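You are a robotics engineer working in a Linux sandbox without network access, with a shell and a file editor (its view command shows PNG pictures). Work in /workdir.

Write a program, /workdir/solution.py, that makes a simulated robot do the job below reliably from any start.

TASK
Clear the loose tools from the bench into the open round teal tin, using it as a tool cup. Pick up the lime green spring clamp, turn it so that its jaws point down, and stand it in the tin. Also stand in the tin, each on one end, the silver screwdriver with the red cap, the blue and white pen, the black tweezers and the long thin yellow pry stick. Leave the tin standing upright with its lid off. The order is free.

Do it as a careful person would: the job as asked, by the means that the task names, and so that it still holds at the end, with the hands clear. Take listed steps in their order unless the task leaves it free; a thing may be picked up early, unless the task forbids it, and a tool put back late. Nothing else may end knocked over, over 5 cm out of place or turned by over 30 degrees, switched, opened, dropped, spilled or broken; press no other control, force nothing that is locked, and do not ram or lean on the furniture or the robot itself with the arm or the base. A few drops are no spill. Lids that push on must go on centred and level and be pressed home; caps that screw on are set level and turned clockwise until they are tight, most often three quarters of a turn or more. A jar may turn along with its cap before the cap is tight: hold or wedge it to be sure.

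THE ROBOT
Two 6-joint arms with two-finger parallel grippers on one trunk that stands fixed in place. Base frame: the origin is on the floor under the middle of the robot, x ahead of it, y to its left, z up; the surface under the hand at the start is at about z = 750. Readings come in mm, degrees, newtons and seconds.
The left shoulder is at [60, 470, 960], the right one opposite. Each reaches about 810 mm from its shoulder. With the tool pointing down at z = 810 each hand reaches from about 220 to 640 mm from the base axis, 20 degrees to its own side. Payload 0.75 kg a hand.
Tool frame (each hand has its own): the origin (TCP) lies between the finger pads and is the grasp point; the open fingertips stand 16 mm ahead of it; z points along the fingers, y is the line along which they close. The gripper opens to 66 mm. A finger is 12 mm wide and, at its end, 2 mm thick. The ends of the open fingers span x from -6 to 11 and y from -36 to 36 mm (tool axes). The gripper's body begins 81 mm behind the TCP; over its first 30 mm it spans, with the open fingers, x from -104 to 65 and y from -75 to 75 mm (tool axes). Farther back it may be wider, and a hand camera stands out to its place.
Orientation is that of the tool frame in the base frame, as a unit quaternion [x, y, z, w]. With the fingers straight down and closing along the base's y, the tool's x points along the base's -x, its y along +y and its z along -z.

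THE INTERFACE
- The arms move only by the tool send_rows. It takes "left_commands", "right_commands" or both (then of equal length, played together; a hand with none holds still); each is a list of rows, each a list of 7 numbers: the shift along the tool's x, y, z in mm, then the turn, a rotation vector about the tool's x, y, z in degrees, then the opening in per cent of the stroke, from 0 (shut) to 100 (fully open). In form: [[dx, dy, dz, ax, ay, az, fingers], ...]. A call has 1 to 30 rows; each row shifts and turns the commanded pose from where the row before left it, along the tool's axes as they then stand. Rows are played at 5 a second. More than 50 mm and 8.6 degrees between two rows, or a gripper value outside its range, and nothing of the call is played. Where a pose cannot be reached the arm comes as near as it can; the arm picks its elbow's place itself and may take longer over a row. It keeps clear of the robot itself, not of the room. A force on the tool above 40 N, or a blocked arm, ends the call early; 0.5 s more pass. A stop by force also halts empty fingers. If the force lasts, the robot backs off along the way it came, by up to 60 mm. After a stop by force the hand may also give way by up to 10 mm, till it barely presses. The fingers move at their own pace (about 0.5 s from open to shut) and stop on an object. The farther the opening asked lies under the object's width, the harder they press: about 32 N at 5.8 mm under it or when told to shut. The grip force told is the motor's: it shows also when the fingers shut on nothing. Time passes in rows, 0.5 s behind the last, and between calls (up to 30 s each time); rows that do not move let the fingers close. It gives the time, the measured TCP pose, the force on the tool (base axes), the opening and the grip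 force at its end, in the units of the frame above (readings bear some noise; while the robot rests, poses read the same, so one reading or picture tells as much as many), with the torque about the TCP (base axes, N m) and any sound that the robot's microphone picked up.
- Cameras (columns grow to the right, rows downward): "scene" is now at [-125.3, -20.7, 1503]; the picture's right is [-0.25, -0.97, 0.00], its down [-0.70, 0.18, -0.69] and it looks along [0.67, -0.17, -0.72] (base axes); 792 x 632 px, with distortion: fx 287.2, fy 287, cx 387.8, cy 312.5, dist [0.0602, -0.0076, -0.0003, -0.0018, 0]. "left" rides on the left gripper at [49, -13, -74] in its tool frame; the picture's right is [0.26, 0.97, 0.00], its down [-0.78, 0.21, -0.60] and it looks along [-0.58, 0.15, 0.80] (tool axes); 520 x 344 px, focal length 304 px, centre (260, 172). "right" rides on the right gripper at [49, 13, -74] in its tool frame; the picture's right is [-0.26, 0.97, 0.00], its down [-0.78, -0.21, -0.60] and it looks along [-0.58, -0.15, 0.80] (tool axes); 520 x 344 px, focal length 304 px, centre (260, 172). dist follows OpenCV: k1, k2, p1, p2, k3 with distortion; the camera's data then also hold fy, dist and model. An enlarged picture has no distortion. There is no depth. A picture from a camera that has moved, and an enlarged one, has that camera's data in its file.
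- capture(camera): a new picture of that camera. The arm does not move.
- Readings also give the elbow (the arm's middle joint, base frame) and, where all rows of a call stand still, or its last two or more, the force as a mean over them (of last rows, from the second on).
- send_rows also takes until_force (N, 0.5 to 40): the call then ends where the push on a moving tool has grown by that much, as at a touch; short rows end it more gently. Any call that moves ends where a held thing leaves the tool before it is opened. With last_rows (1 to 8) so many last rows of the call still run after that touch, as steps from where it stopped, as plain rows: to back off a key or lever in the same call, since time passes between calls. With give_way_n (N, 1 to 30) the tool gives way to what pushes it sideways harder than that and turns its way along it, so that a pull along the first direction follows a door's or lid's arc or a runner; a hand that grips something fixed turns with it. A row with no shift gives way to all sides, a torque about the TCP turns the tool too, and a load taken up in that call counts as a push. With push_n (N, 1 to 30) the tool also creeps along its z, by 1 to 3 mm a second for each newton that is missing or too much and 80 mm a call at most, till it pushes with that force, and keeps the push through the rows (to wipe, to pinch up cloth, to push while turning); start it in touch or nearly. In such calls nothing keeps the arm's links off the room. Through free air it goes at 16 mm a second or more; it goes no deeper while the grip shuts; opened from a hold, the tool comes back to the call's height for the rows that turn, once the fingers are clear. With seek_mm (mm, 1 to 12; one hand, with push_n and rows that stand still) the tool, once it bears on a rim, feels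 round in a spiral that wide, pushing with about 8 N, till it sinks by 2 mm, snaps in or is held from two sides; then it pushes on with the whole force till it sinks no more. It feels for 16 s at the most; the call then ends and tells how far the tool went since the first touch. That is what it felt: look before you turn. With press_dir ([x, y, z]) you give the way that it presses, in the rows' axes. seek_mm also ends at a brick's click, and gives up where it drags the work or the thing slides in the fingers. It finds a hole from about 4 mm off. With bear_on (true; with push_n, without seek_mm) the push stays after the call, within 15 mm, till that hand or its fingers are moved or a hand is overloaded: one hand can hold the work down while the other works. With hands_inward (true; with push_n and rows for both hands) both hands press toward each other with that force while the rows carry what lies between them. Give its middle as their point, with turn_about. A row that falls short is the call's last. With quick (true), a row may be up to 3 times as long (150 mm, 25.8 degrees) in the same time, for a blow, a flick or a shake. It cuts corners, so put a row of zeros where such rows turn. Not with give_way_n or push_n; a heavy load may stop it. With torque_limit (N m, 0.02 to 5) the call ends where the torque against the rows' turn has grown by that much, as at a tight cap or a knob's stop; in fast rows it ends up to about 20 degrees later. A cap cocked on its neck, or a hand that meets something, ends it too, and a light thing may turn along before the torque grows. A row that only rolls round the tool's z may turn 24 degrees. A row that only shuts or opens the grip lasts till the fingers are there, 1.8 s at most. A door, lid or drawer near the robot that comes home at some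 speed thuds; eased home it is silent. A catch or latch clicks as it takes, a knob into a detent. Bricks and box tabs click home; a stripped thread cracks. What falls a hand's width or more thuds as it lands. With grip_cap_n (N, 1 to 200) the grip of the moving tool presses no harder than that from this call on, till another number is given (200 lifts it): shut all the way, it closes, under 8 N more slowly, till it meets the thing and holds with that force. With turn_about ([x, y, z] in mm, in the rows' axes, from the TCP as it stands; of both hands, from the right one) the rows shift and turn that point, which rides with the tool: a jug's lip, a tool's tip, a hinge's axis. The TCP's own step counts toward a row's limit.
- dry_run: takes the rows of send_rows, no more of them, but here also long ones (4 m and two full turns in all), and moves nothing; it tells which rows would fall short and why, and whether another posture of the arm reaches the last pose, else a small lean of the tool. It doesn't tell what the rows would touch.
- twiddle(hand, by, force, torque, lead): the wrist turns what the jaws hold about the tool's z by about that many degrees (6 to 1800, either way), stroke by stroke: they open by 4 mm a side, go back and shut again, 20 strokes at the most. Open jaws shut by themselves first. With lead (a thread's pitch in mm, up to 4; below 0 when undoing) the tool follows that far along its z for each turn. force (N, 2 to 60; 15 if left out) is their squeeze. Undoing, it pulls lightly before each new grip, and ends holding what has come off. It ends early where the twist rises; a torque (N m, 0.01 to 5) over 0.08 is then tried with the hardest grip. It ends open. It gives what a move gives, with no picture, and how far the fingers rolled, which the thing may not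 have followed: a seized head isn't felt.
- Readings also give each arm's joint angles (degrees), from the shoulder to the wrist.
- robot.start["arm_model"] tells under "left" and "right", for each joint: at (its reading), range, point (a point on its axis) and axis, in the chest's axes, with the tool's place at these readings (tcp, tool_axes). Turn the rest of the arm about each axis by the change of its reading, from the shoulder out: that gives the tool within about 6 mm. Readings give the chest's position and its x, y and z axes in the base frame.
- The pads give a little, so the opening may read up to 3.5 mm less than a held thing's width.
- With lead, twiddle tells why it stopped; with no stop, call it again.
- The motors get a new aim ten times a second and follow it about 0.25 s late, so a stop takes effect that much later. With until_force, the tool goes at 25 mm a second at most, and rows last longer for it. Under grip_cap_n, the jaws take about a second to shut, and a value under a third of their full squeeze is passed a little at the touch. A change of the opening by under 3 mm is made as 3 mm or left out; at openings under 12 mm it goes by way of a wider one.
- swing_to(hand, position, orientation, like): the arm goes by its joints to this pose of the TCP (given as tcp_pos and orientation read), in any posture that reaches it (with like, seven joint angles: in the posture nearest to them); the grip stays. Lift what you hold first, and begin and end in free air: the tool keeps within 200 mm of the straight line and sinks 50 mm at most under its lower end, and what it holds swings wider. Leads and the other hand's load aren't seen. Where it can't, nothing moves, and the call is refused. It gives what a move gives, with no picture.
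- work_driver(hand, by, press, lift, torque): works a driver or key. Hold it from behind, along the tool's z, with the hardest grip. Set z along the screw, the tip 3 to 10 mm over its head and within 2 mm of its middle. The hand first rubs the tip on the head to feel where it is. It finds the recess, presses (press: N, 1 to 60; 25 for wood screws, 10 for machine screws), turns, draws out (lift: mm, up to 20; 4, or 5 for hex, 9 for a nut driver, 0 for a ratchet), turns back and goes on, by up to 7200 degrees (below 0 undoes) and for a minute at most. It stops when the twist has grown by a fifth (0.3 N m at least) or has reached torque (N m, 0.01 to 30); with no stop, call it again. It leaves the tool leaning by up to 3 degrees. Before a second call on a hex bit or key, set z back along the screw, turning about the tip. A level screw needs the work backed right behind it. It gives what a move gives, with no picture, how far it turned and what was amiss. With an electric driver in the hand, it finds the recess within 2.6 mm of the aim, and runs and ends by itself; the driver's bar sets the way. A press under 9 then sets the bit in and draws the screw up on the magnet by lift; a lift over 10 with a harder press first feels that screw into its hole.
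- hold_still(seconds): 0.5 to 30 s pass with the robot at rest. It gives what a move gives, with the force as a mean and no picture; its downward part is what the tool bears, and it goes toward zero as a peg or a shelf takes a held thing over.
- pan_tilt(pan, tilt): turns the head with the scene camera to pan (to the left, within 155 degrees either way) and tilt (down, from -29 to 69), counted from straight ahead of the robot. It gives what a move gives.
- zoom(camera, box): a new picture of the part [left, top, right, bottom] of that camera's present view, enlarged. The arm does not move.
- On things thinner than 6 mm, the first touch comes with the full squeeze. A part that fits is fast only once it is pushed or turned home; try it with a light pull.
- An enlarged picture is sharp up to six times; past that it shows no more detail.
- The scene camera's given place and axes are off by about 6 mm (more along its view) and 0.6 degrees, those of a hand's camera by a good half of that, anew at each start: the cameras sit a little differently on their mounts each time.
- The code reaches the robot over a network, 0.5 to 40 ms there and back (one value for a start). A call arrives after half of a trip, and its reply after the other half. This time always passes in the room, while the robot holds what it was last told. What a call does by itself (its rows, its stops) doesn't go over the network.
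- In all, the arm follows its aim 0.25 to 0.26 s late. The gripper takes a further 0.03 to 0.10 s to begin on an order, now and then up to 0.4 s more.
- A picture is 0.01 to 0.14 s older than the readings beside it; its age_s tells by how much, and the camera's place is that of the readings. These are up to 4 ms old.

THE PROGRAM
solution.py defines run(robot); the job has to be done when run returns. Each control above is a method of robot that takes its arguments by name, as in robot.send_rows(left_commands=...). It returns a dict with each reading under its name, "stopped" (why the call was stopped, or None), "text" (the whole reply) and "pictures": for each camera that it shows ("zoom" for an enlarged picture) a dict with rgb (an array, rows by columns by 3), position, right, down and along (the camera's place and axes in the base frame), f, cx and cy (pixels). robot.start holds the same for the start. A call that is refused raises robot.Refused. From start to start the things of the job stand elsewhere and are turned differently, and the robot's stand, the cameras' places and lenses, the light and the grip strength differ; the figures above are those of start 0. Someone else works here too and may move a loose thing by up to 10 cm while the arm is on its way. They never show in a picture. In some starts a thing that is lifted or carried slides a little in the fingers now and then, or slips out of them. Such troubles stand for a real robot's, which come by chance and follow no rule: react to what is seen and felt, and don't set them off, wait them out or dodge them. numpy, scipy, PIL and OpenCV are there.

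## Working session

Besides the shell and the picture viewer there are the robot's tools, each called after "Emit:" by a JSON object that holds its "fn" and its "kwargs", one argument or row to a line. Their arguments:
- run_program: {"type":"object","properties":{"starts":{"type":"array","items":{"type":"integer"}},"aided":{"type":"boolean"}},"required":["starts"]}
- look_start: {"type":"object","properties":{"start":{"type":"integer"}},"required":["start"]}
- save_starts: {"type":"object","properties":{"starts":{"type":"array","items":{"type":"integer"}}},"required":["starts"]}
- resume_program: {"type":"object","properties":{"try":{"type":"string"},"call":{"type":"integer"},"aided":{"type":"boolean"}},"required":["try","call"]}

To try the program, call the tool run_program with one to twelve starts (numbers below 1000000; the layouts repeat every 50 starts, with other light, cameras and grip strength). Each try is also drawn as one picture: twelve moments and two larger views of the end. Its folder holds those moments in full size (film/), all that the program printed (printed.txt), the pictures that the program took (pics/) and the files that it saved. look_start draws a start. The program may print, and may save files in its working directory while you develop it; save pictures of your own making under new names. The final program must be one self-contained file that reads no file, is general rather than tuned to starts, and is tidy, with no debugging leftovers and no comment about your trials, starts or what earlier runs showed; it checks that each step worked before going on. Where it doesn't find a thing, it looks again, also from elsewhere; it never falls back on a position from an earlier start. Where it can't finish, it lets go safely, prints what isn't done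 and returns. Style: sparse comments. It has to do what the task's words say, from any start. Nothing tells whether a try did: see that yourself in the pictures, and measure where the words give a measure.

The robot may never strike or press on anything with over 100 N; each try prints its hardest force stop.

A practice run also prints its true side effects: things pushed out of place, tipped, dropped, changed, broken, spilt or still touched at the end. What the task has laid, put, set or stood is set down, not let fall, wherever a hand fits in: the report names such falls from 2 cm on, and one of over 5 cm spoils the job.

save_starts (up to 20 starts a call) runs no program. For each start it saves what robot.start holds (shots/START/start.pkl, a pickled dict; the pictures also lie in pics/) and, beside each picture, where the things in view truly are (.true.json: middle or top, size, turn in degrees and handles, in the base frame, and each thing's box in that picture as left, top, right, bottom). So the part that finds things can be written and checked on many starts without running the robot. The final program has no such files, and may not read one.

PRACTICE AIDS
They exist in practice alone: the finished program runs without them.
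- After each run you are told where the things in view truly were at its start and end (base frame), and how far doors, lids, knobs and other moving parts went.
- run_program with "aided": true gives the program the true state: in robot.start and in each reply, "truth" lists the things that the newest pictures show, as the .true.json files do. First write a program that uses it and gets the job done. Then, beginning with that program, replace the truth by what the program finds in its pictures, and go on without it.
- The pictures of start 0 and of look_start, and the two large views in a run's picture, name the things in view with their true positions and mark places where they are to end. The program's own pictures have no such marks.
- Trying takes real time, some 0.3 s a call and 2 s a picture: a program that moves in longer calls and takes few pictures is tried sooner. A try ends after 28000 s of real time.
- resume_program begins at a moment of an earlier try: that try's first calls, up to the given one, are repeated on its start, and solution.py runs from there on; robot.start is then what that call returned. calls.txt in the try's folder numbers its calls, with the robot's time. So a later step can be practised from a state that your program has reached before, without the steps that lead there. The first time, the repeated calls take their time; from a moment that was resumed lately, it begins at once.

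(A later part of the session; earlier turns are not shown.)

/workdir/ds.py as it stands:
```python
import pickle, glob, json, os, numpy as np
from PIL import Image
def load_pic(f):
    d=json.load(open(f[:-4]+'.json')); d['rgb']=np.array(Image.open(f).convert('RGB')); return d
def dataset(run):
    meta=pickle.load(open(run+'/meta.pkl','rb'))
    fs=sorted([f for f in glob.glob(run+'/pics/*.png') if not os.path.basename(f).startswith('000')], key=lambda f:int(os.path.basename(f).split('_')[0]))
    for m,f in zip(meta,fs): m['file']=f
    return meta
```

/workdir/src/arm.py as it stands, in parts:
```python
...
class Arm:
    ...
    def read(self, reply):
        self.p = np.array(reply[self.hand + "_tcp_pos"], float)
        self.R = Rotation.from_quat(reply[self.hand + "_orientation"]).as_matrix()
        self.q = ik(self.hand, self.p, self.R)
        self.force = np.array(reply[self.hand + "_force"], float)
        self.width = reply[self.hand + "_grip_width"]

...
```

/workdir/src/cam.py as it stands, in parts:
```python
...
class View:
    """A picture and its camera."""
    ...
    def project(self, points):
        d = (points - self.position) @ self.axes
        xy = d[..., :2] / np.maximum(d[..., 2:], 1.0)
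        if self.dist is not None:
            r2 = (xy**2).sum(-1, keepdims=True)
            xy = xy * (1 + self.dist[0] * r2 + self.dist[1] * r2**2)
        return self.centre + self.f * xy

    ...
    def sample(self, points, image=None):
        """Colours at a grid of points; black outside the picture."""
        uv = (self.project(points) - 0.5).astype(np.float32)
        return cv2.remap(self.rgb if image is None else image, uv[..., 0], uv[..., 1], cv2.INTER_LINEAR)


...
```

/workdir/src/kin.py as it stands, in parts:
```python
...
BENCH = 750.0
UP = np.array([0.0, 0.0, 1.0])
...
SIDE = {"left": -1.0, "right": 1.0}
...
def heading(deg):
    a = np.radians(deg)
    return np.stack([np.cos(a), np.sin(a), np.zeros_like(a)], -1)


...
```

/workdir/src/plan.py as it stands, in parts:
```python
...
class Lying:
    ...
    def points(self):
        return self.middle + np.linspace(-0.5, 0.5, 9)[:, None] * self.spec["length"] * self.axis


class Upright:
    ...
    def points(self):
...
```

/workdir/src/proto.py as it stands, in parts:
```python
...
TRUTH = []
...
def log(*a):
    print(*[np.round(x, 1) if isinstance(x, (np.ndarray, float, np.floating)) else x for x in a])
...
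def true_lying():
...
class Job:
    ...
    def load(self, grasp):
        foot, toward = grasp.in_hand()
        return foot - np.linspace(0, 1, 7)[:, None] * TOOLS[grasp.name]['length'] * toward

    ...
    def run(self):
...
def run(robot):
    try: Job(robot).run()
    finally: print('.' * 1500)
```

View /workdir/v/a.png

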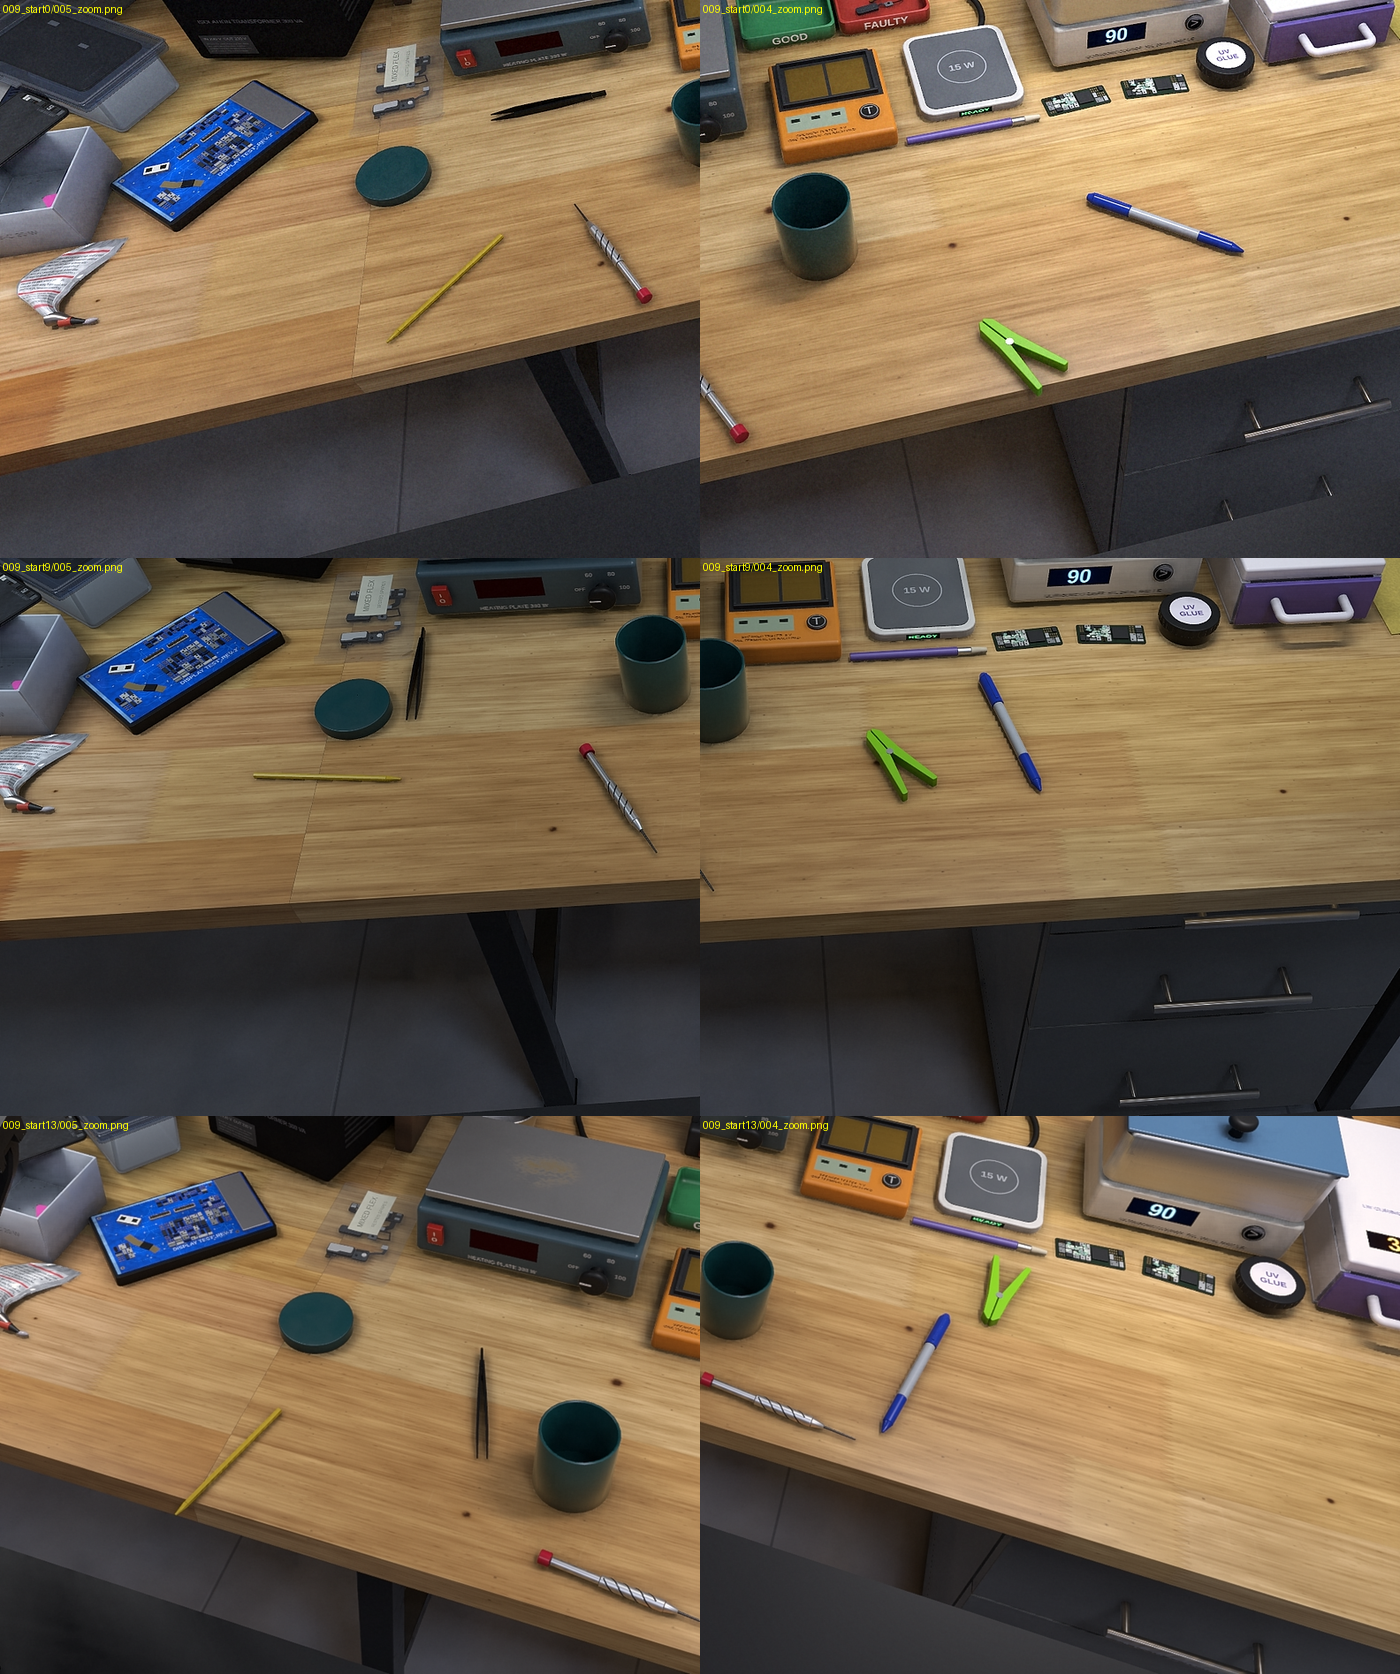

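```bash
cd /workdir; cat > tc.py <<'E'
import sys; from ds import *
exec(open('src/kin.py').read()+open('src/plan.py').read()+open('src/cam.py').read())
exec(open('src/proto.py').read().split('PARK =')[0])
rows=[]
for s in (0,9,10,13):
    ms=[x for x in dataset(f'runs/009_start{s}') if x['tag']=='survey'][:2]
    row=[]
    for n in ('pen','screwdriver','tweezers','stick','clamp'):
        for m in ms:
            TRUTH[:]=m['truth']; L=true_lying()
            if n not in L: continue
            v=View(load_pic(m['file'])); t=L[n]
            uv=v.project(t.points())
            if (uv>10).all() and (uv<[780,620]).all():
                S,T=np.meshgrid(np.arange(-85,85,0.5),np.arange(-28,28,0.5))
                row.append(v.sample(t.middle+S[...,None]*t.axis+T[...,None]*np.cross(UP,t.axis))); break
        else: row.append(np.zeros((112,340,3),np.uint8))
    rows.append(np.hstack(row))
img=np.vstack(rows)
a=cv2.GaussianBlur(img.astype(np.float32),(0,0),0.8)+10
u=np.log(a[...,0]/a[...,1]); v=np.log(a[...,2]/a[...,1]); l=np.log(a[...,1]/150)
def g(x,lo,hi): return cv2.applyColorMap(np.clip((x-lo)/(hi-lo)*255,0,255).astype(np.uint8),cv2.COLORMAP_TURBO)[...,::-1]
Image.fromarray(np.vstack([img,g(v,-1.5,0.5),g(u,-0.5,0.7)])).save('v/a.png')
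E
python tc.py
```

```text
(no output)
```

View /workdir/v/a.png

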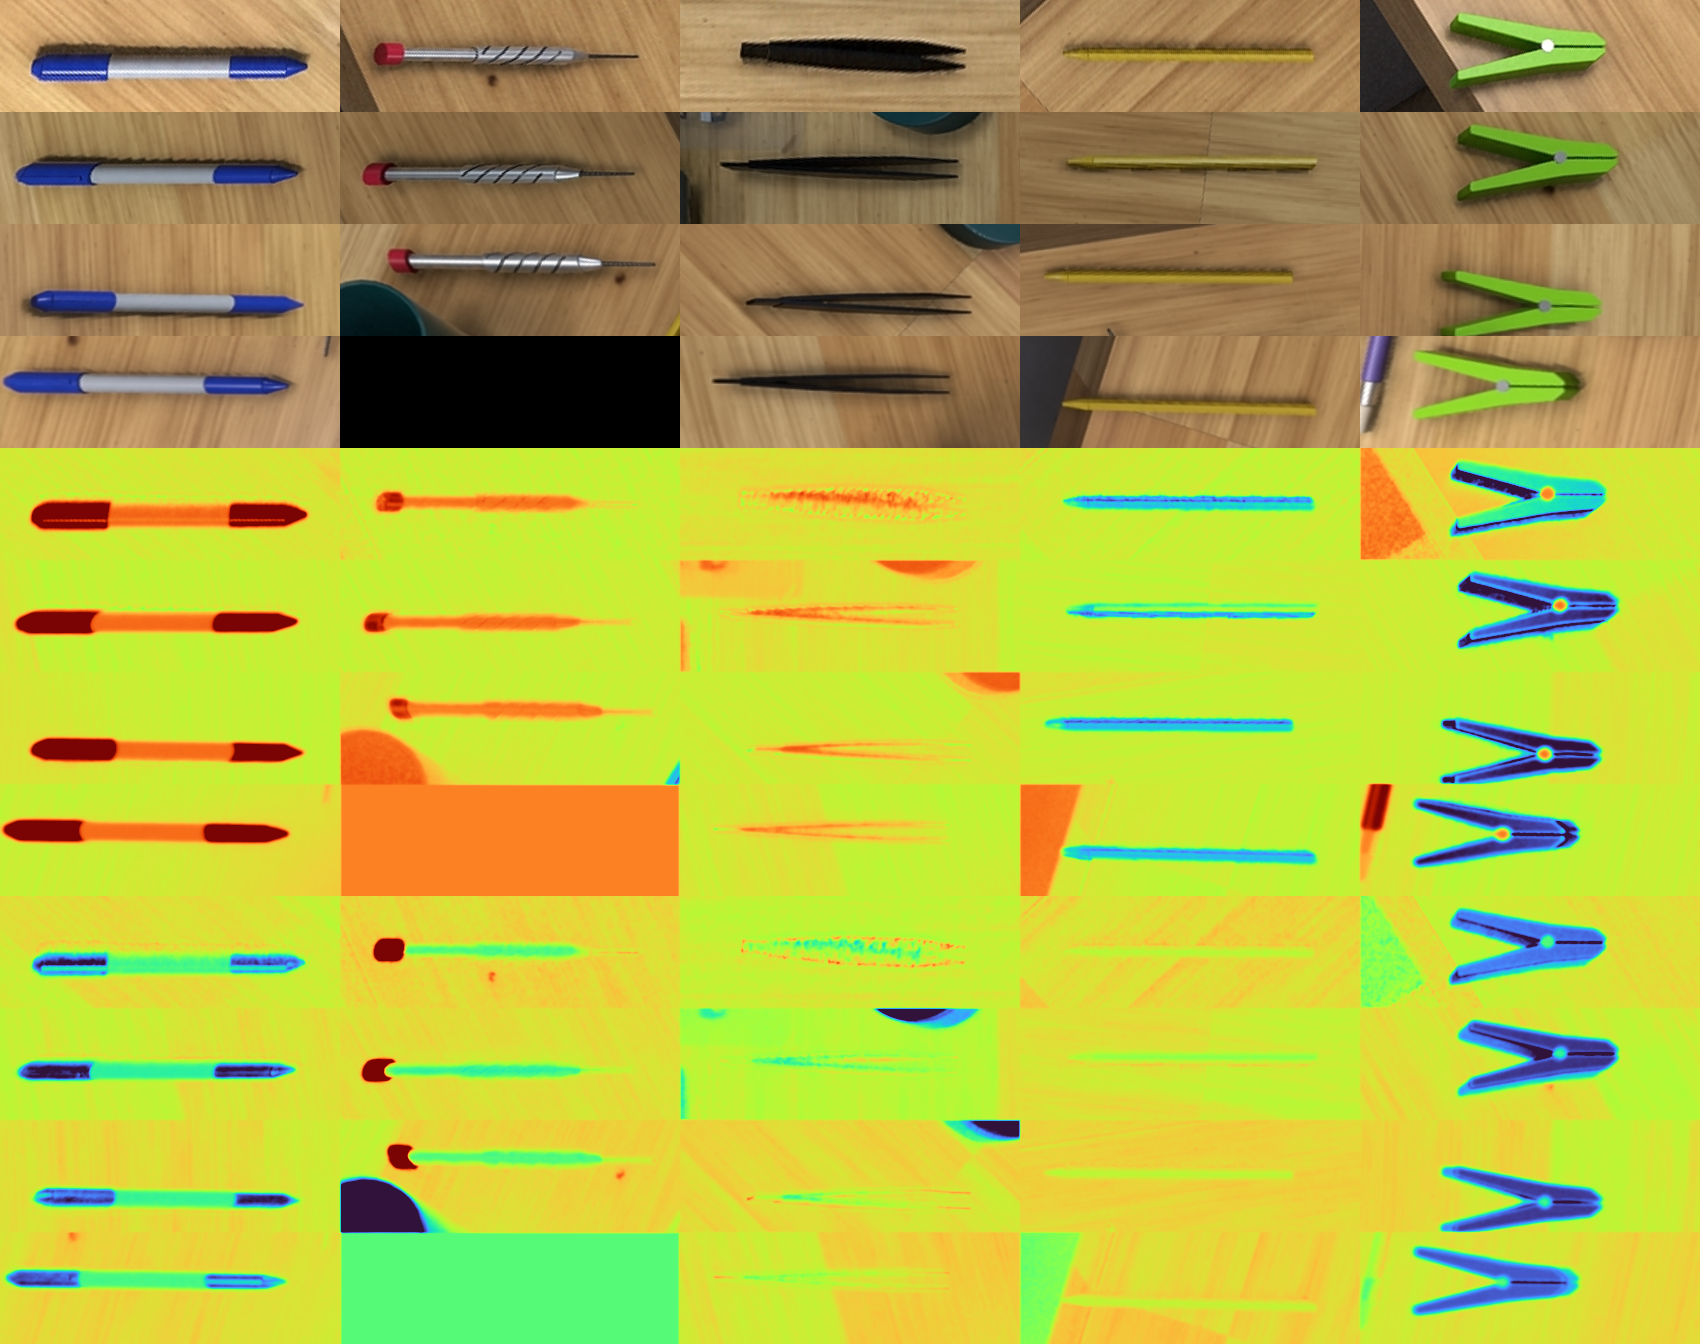

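```bash
cd /workdir; cat > tc.py <<'E'
import sys; from ds import *
exec(open('src/kin.py').read()+open('src/plan.py').read()+open('src/cam.py').read())
rows=[]
for s in (0,9,10,13):
    D=dataset(f'runs/009_start{s}'); row=[]
    for tag,k in (('empty_side',0),('empty_side',-1),('stood_side',-1),('empty_scene',0),('stood_scene',-1)):
        m=[x for x in D if x['tag']==tag][k]; v=View(load_pic(m['file']))
        c=v.project(np.append(m['tin'][:2],815)); r=v.f[0]*85/np.linalg.norm(m['tin']-v.position)
        im=Image.fromarray(v.rgb).crop((c[0]-r,c[1]-r*1.1,c[0]+r,c[1]+r*1.1)).resize((340,374),Image.LANCZOS)
        row.append(np.array(im))
    rows.append(np.hstack(row))
Image.fromarray(np.vstack(rows)).save('v/a.png')
E
python tc.py
```

```text
(no output)
```

View /workdir/v/a.png

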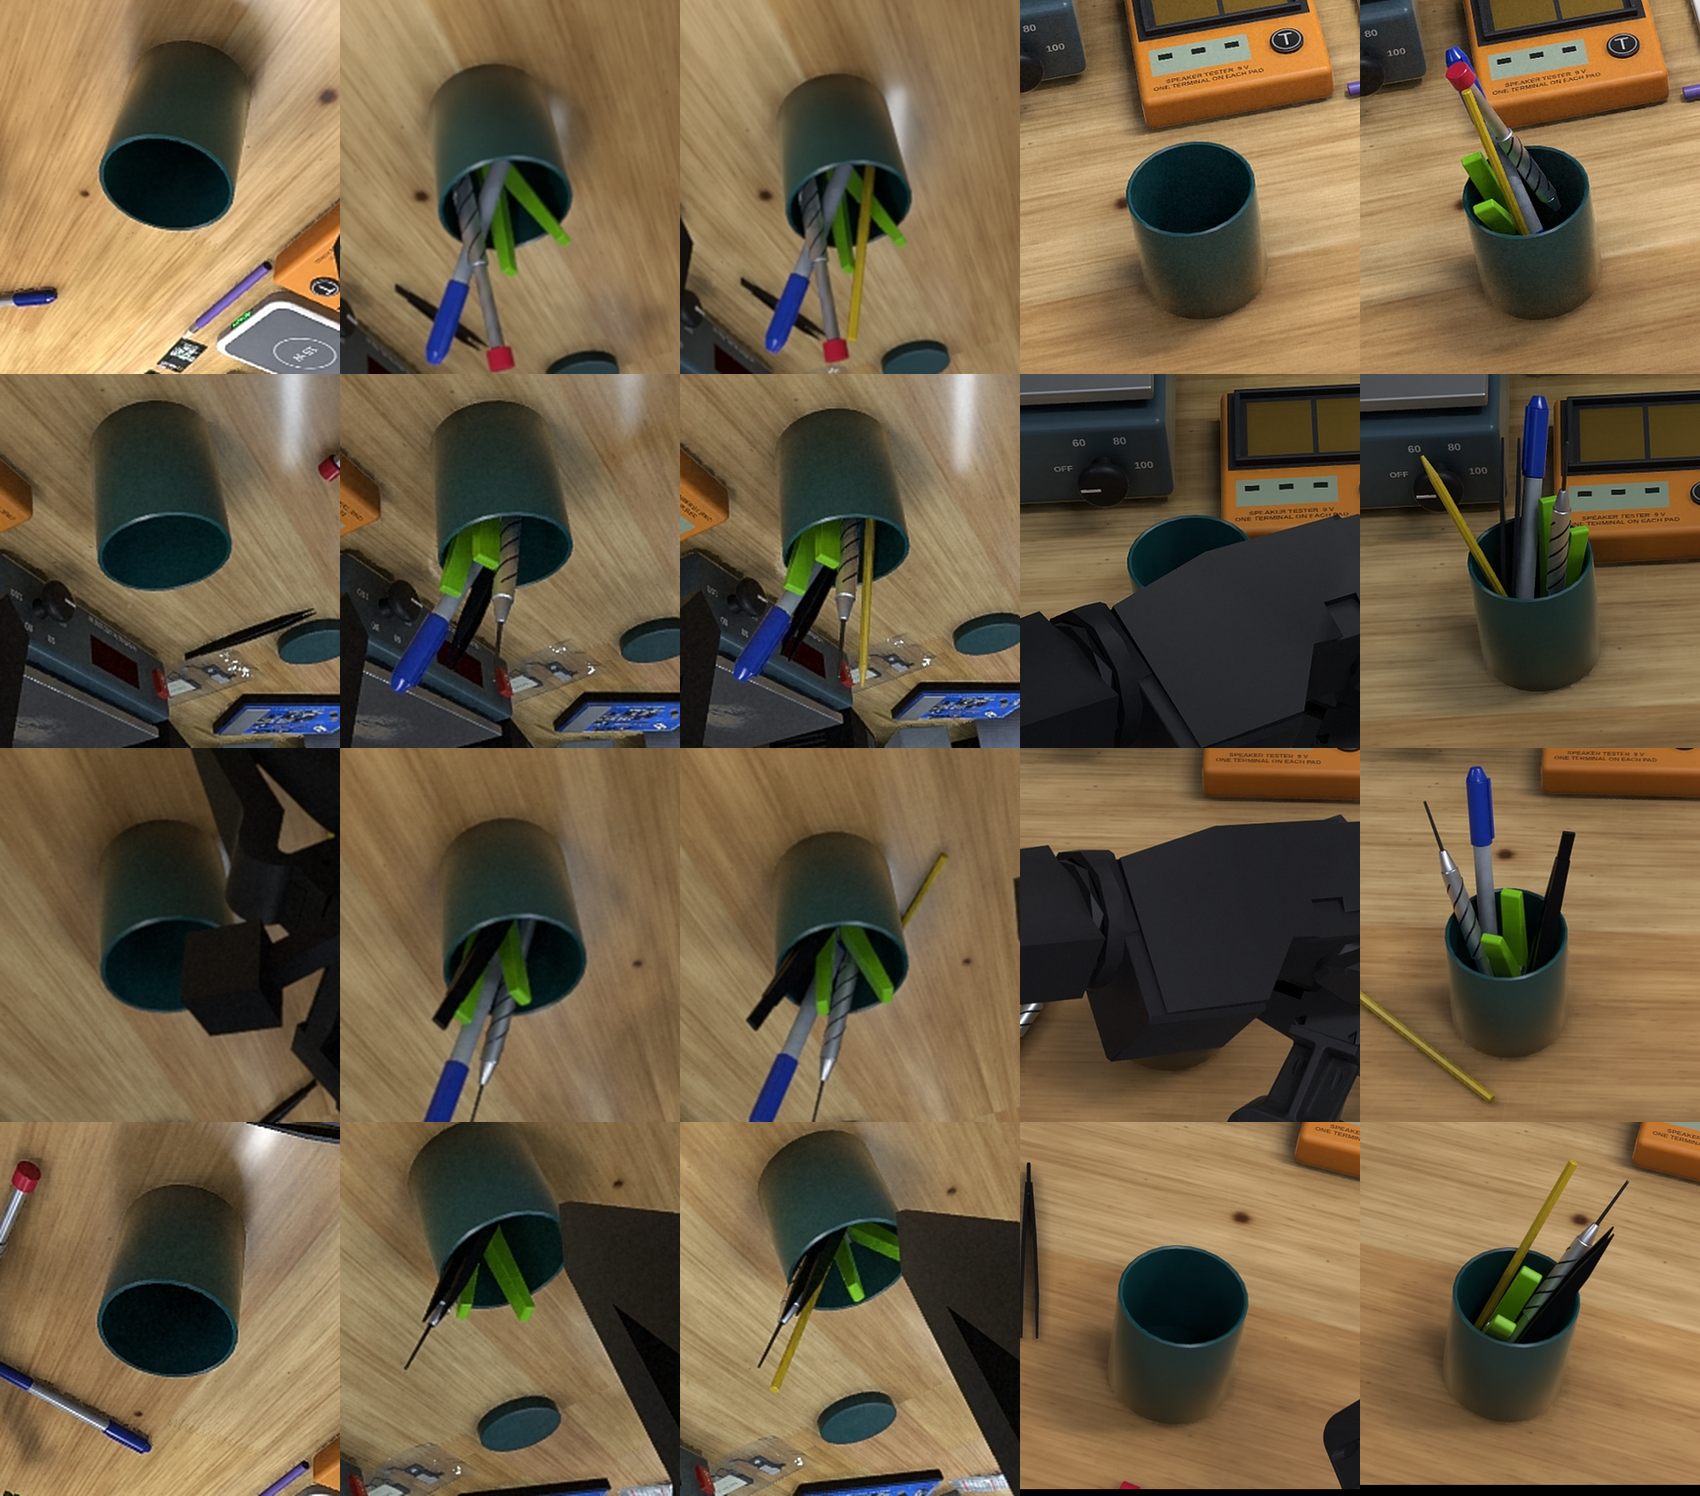

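```bash
cd /workdir; python - <<'E'
import json
for t in json.load(open('shots/0/pics/000_scene.true.json')) if isinstance(json.load(open('shots/0/pics/000_scene.true.json')),list) else json.load(open('shots/0/pics/000_scene.true.json'))['things']:
    print({k:v for k,v in t.items() if k not in('box','handles')})
E
python - <<'E'
import sys; sys.path.insert(0,'/workdir')
from ds import *
D=dataset('/workdir/runs/009_start9')
print([ (x['tag']) for x in D][:16])
m=[x for x in D if x['tag']=='stood_side'][-1]
print({k:v for k,v in load_pic(m['file']).items() if k!='rgb'})
m=[x for x in D if x['tag']=='stood_scene'][-1]
print({k:v for k,v in load_pic(m['file']).items() if k!='rgb'})
for t in m['truth']: 
    if any(w in t['name'] for w in ('pen','clamp','tweez','stick','screwd','tin')): print(t)
E
```

```text
{'name': 'lime spring clamp', 'centre': [387.0, -146.0, 755.0], 'size': [76.0, 17.0, 10.0], 'yaw': -147.0, 'tilt': 0, 'foot_top_z': [750.0, 760.0]}
{'name': 'teal tin', 'top': [517.0, -12.0, 754.0], 'size': [40.0, 40.0], 'yaw': -152.0}
{'name': 'red capped screwdriver', 'centre': [421.0, 94.0, 755.0], 'size': [120.0, 9.0, 9.0], 'yaw': -155.0, 'tilt': 1, 'foot_top_z': [750.0, 760.0]}
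{'name': 'blue pen', 'centre': [472.0, -287.0, 755.0], 'size': [136.0, 10.0, 10.0], 'yaw': -130.0, 'tilt': 1, 'foot_top_z': [749.0, 761.0]}
{'name': 'black tweezers', 'centre': [604.0, 138.0, 754.0], 'size': [112.0, 6.0, 8.0], 'yaw': 91.0, 'tilt': 1, 'foot_top_z': [749.0, 759.0]}
{'name': 'yellow pry stick', 'centre': [416.0, 229.0, 752.0], 'size': [124.0, 5.0, 5.0], 'yaw': -47.0, 'tilt': 0, 'foot_top_z': [750.0, 755.0]}
{'name': 'clamp arm', 'centre': [378.0, -133.0, 755.0], 'moves': 'turns', 'axis': [0.0, 0.0, 1.0], 'pivot': [387.0, -136.0, 750.0], 'now': -0.0, 'shut_open': [0.0, 28.0]}
{'name': 'teal tin lid', 'centre': [550.0, 280.0, 755.0], 'size': [65.0, 64.0, 11.0], 'yaw': -90.0, 'tilt': 0, 'foot_top_z': [750.0, 761.0]}
{'name': 'teal tin', 'centre': [517.0, -12.0, 781.0], 'size': [60.0, 60.0, 62.0], 'yaw': -152.0, 'tilt': 0, 'foot_top_z': [750.0, 812.0]}
{'name': 'black tweezers leg', 'centre': [608.0, 138.0, 754.0], 'moves': 'turns', 'axis': [0.0, 0.02, 1.0], 'pivot': [607.0, 96.0, 755.0], 'now': -0.0, 'shut_open': [0.0, 4.0]}
{'name': 'heating plate switch', 'centre': [663.0, 210.0, 782.0], 'moves': 'turns', 'axis': [0.0, 1.0, 0.0], 'pivot': [665.0, 210.0, 782.0], 'now': -9.0, 'shut_open': [-9.0, 9.0]}
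{'name': 'heat dial', 'centre': [653.0, 64.0, 779.0], 'moves': 'turns', 'axis': [1.0, 0.0, 0.0], 'pivot': [665.0, 64.0, 779.0], 'now': 0.0, 'shut_open': [0.0, 180.0]}
{'name': 'shielded earpiece speaker', 'centre': [647.0, 280.0, 754.0], 'size': [53.0, 30.0, 4.0], 'yaw': -88.0, 'tilt': 0, 'foot_top_z': [752.0, 756.0]}
{'name': 'clear mixed flex bag', 'centre': [673.0, 282.0, 754.0], 'corners': [[732.0, 242.0, 755.0], [731.0, 325.0, 755.0], [607.0, 324.0, 758.0], [608.0, 239.0, 757.0]], 'top_z': 759.0}
{'name': 'slim earpiece speaker', 'centre': [675.0, 281.0, 753.0], 'size': [50.0, 17.0, 4.0], 'yaw': -91.0, 'tilt': 3, 'foot_top_z': [751.0, 756.0]}
{'name': 'glue brush', 'centre': [620.0, -162.0, 754.0], 'size': [120.0, 8.0, 8.0], 'yaw': -90.0, 'tilt': 0, 'foot_top_z': [750.0, 758.0]}
['survey', 'survey', 'hover', 'near', 'lifted', 'survey', 'survey', 'hover', 'near', 'lifted', 'empty_side', 'empty_scene', 'held_side', 'held_scene', 'down_side', 'down_scene']
{'position': [516.9, -138.3, 963.5], 'right': [-0.8339, 0.5172, 0.1927], 'down': [0.3704, 0.2655, 0.8902], 'along': [0.4092, 0.8137, -0.4129], 'f': 399.3, 'cx': 250.8, 'cy': 219.3, 'age_s': 0.02}
{'position': [-128.8, -5.4, 1494.3], 'right': [-0.0691, -0.9976, 0.0], 'down': [-0.7901, 0.0547, -0.6106], 'along': [0.6091, -0.0422, -0.792], 'f': 2204.6, 'cx': 684.6, 'cy': 761.1, 'age_s': 0.044}
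{'name': 'lime spring clamp', 'centre': [623.0, 56.0, 791.0], 'size': [76.0, 17.0, 10.0], 'yaw': -42.0, 'tilt': 78, 'foot_top_z': [753.0, 830.0]}
{'name': 'teal tin', 'top': [611.0, 63.0, 754.0], 'size': [40.0, 40.0], 'yaw': 79.0}
{'name': 'red capped screwdriver', 'centre': [604.0, 49.0, 823.0], 'size': [120.0, 9.0, 9.0], 'yaw': 127.0, 'tilt': 79, 'foot_top_z': [763.0, 883.0]}
{'name': 'blue pen', 'centre': [628.0, 64.0, 808.0], 'size': [136.0, 10.0, 10.0], 'yaw': 166.0, 'tilt': 61, 'foot_top_z': [750.0, 866.0]}
{'name': 'black tweezers', 'centre': [623.0, 76.0, 804.0], 'size': [112.0, 6.0, 8.0], 'yaw': -10.0, 'tilt': 59, 'foot_top_z': [754.0, 854.0]}
{'name': 'yellow pry stick', 'centre': [609.0, 84.0, 808.0], 'size': [124.0, 5.0, 5.0], 'yaw': -133.0, 'tilt': 100, 'foot_top_z': [754.0, 861.0]}
{'name': 'clamp arm', 'centre': [609.0, 48.0, 793.0], 'moves': 'turns', 'axis': [-0.45, 0.87, 0.21], 'pivot': [617.0, 48.0, 785.0], 'now': -0.0, 'shut_open': [0.0, 28.0]}
{'name': 'black tweezers leg', 'centre': [623.0, 71.0, 803.0], 'moves': 'turns', 'axis': [-0.85, 0.03, 0.52], 'pivot': [601.0, 78.0, 768.0], 'now': -0.0, 'shut_open': [0.0, 4.0]}
{'name': 'teal tin', 'centre': [611.0, 63.0, 781.0], 'size': [60.0, 60.0, 62.0], 'yaw': 79.0, 'tilt': 0, 'foot_top_z': [750.0, 812.0]}
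```

```bash
cd /workdir; cp src/cam.py src/cam_old.py; cat > src/cam.py <<'E'


# ---------------------------------------------------------------- cameras

def ramp(x, low, high):
    return np.clip((x - low) / (high - low), 0, 1)


def colour_maps(rgb):
    """How much each pixel is of each colour. Black and the last two are on a log scale, for differences."""
    r, g, b = np.log(cv2.GaussianBlur(rgb.astype(np.float32), (0, 0), 0.8) + 10).transpose(2, 0, 1)
    red, blue = r - g, b - g
    wood = ramp(red, -0.03, 0.04) * ramp(red, 0.5, 0.4) * ramp(red - blue, 0.2, 0.32) * ramp(red - blue, 1.25, 1.05)
    lit = (wood > 0.9) & (g > 4.0)
    light = g - (np.median(g[lit]) if lit.any() else 4.9)
    return {
        "lime": ramp(red, -0.02, -0.14) * ramp(blue, -0.25, -0.5),
        "yellow": ramp(blue + red, -0.4, -0.7) * ramp(red, -0.08, 0.0) * ramp(red, 0.42, 0.3),
        "blue": ramp(blue, 0.2, 0.45) * ramp(red, 0.1, 0.0),
        "red": ramp(red, 0.5, 0.8) * ramp(blue, -0.35, -0.15),
        "grey": ramp(np.abs(red - blue + 0.05), 0.4, 0.2) * ramp(np.abs(red), 0.25, 0.15) * ramp(light, -1.5, -1.0),
        "teal": ramp(red, -0.1, -0.25) * ramp(blue, -0.3, -0.15) * ramp(blue, 0.35, 0.2),
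        "wood": wood * ramp(light, -1.3, -0.9),
        "black": -light / 0.7,
        "dull": -r,
    }


class View:
    """A picture and its camera. Before holds pictures from the same place without the tools sought."""

    def __init__(self, picture, before=()):
        self.position = np.array(picture["position"], float)
        axes = np.array([picture[k] for k in ("right", "down", "along")], float).T
        self.axes = Rotation.from_matrix(axes).as_matrix()
        self.f = np.array([picture["f"], picture.get("fy", picture["f"])], float)
        self.centre = np.array([picture["cx"], picture["cy"]], float)
        self.dist = picture.get("dist")
        self.size = np.array(picture["rgb"].shape[1::-1])
        self.before = list(before)
        maps = colour_maps(picture["rgb"])
        self.layer = {name: i for i, name in enumerate(maps)}
        self.maps = np.concatenate(list(maps.values())).astype(np.float32)
        self.clear = np.ones(picture["rgb"].shape[:2], np.float32)

    def project(self, points):
        d = (np.asarray(points, np.float32) - self.position.astype(np.float32)) @ self.axes.astype(np.float32)
        xy = d[..., :2] / np.maximum(d[..., 2:], 1)
        if self.dist is not None:
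            r2 = (xy**2).sum(-1, keepdims=True)
            xy = xy * (1 + self.dist[0] * r2 + self.dist[1] * r2**2)
        return self.centre.astype(np.float32) + self.f.astype(np.float32) * xy

    def on_level(self, pixels, z):
        xy = (np.asarray(pixels, float) - self.centre) / self.f
        d = np.concatenate([xy, np.ones_like(xy[..., :1])], -1) @ self.axes.T
        return self.position + d * (z - self.position[2]) / np.minimum(d[..., 2:], -1e-3)

    def pixels_of(self, colour):
        i, height = self.layer[colour], self.size[1]
        return self.maps[i * height:(i + 1) * height]

    def colour_at(self, uv, colours):
        """Colours names one map, or one for each place along the last axis of the pixels."""
        rows = np.array([self.layer[c] for c in np.atleast_1d(colours)], np.float32) * int(self.size[1])
        return lookup(self.maps, uv[..., 0] - 0.5, np.clip(uv[..., 1] - 0.5, 0, int(self.size[1]) - 1) + rows)

    def seen_at(self, uv):
        return lookup(self.clear, uv[..., 0] - 0.5, uv[..., 1] - 0.5, cv2.BORDER_CONSTANT)

    def hide(self, points, margin=0):
        """Leaves out the part of the picture that a body with these corners covers."""
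        hull = cv2.convexHull(np.clip(self.project(points), -9999, 9999).astype(np.int32))
        cv2.fillConvexPoly(self.clear, hull, 0)
        cv2.polylines(self.clear, [hull], True, 0, 2 * int(margin) + 1)

    def hide_fingers(self, arm):
        h = arm.width / 2
        for side in (-1, 1):
            corners = [(x, side * y, z) for xs, ys, z in (((-4, 8), (h, h + 2), 16), ((-22, 22), (h + 6, h + 30), -45))
                       for x in xs for y in ys]
            self.hide(arm.p + np.array(corners) @ arm.R.T, self.f[0] / 50)


def lookup(image, u, v, border=cv2.BORDER_REPLICATE):
    count = u.size
    u, v = (np.resize(a.astype(np.float32), (-(-count // 256), 256)) for a in (u, v))
    return cv2.remap(image, u, v, cv2.INTER_LINEAR, borderMode=border).ravel()[:count]
E
cat > /tmp/fix.py <<'E'
s=open('/workdir/src/cam.py').read()
s=s[:s.index('def lookup')]+'''def lookup(image, u, v, border=cv2.BORDER_REPLICATE):
    rows = (np.resize(a.astype(np.float32, copy=False), (a.size // 256 + 1, 256)) for a in (u, v))
    return cv2.remap(image, *rows, cv2.INTER_LINEAR, borderMode=border).ravel()[:u.size].reshape(u.shape)


def box_corners(centre, half):
    return centre + np.array([(x, y, z) for x in (-1, 1) for y in (-1, 1) for z in (-1, 1)]) * half


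def pillar(centre, radius, top):
    ring = centre * [1, 1, 0] + radius * heading(np.arange(0, 360, 20.0))
    return np.concatenate([ring + BENCH * UP, ring + top * UP])


def hand_camera(hand):
    """Place and axes of a hand's camera in its tool frame."""
    s = SIDE[hand]
    axes = np.array([[-0.26 * s, 0.97, 0.0], [-0.78, -0.21 * s, -0.60], [-0.58, -0.15 * s, 0.80]]).T
    return np.array([49.0, 13 * s, -74.0]), Rotation.from_matrix(axes).as_matrix()
'''
open('/workdir/src/cam.py','w').write(s)
E
python /tmp/fix.py
cat > tc.py <<'E'
import sys; from ds import *
exec(open('src/kin.py').read()+open('src/plan.py').read()+open('src/cam.py').read())
PAL=dict(lime=(0,255,0),yellow=(255,255,0),blue=(0,0,255),red=(255,0,0),grey=(200,200,200),teal=(0,160,160),wood=(70,40,10))
def paint(v): return np.clip(sum(v.pixels_of(c)[...,None]*np.array(k) for c,k in PAL.items()),0,255).astype(np.uint8)
if __name__=='__main__':
  ims=[]
  for f in sys.argv[1:]:
    p=load_pic(f); v=View(p)
    ims.append(np.vstack([cv2.resize(a,(420,300),interpolation=cv2.INTER_AREA) for a in (p['rgb'],paint(v))]))
  Image.fromarray(np.vstack([np.hstack(ims[i:i+4]) for i in range(0,len(ims),4)])).save('v/a.png')
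E
python - <<'E'
import sys; sys.path.insert(0,'/workdir')
from ds import *
import subprocess
g=lambda s,tag,k,name=None:[x for x in dataset(f'runs/009_start{s}') if x['tag']==tag and (name is None or x['name']==name)][k]['file']
fs=[g(0,'survey',0),g(13,'survey',1),g(9,'stood_scene',-1),g(9,'stood_side',-1),'shots/11/pics/000_left.png',g(0,'near',0,'stick'),g(13,'near',0,'screwdriver'),g(0,'held_side',0),g(9,'hover',0,'stick'),g(10,'hover',0,'clamp'),g(10,'held_side',-1),g(0,'held_scene',2)]
subprocess.run(['python','tc.py']+fs)
E
```

```text
(no output)
```

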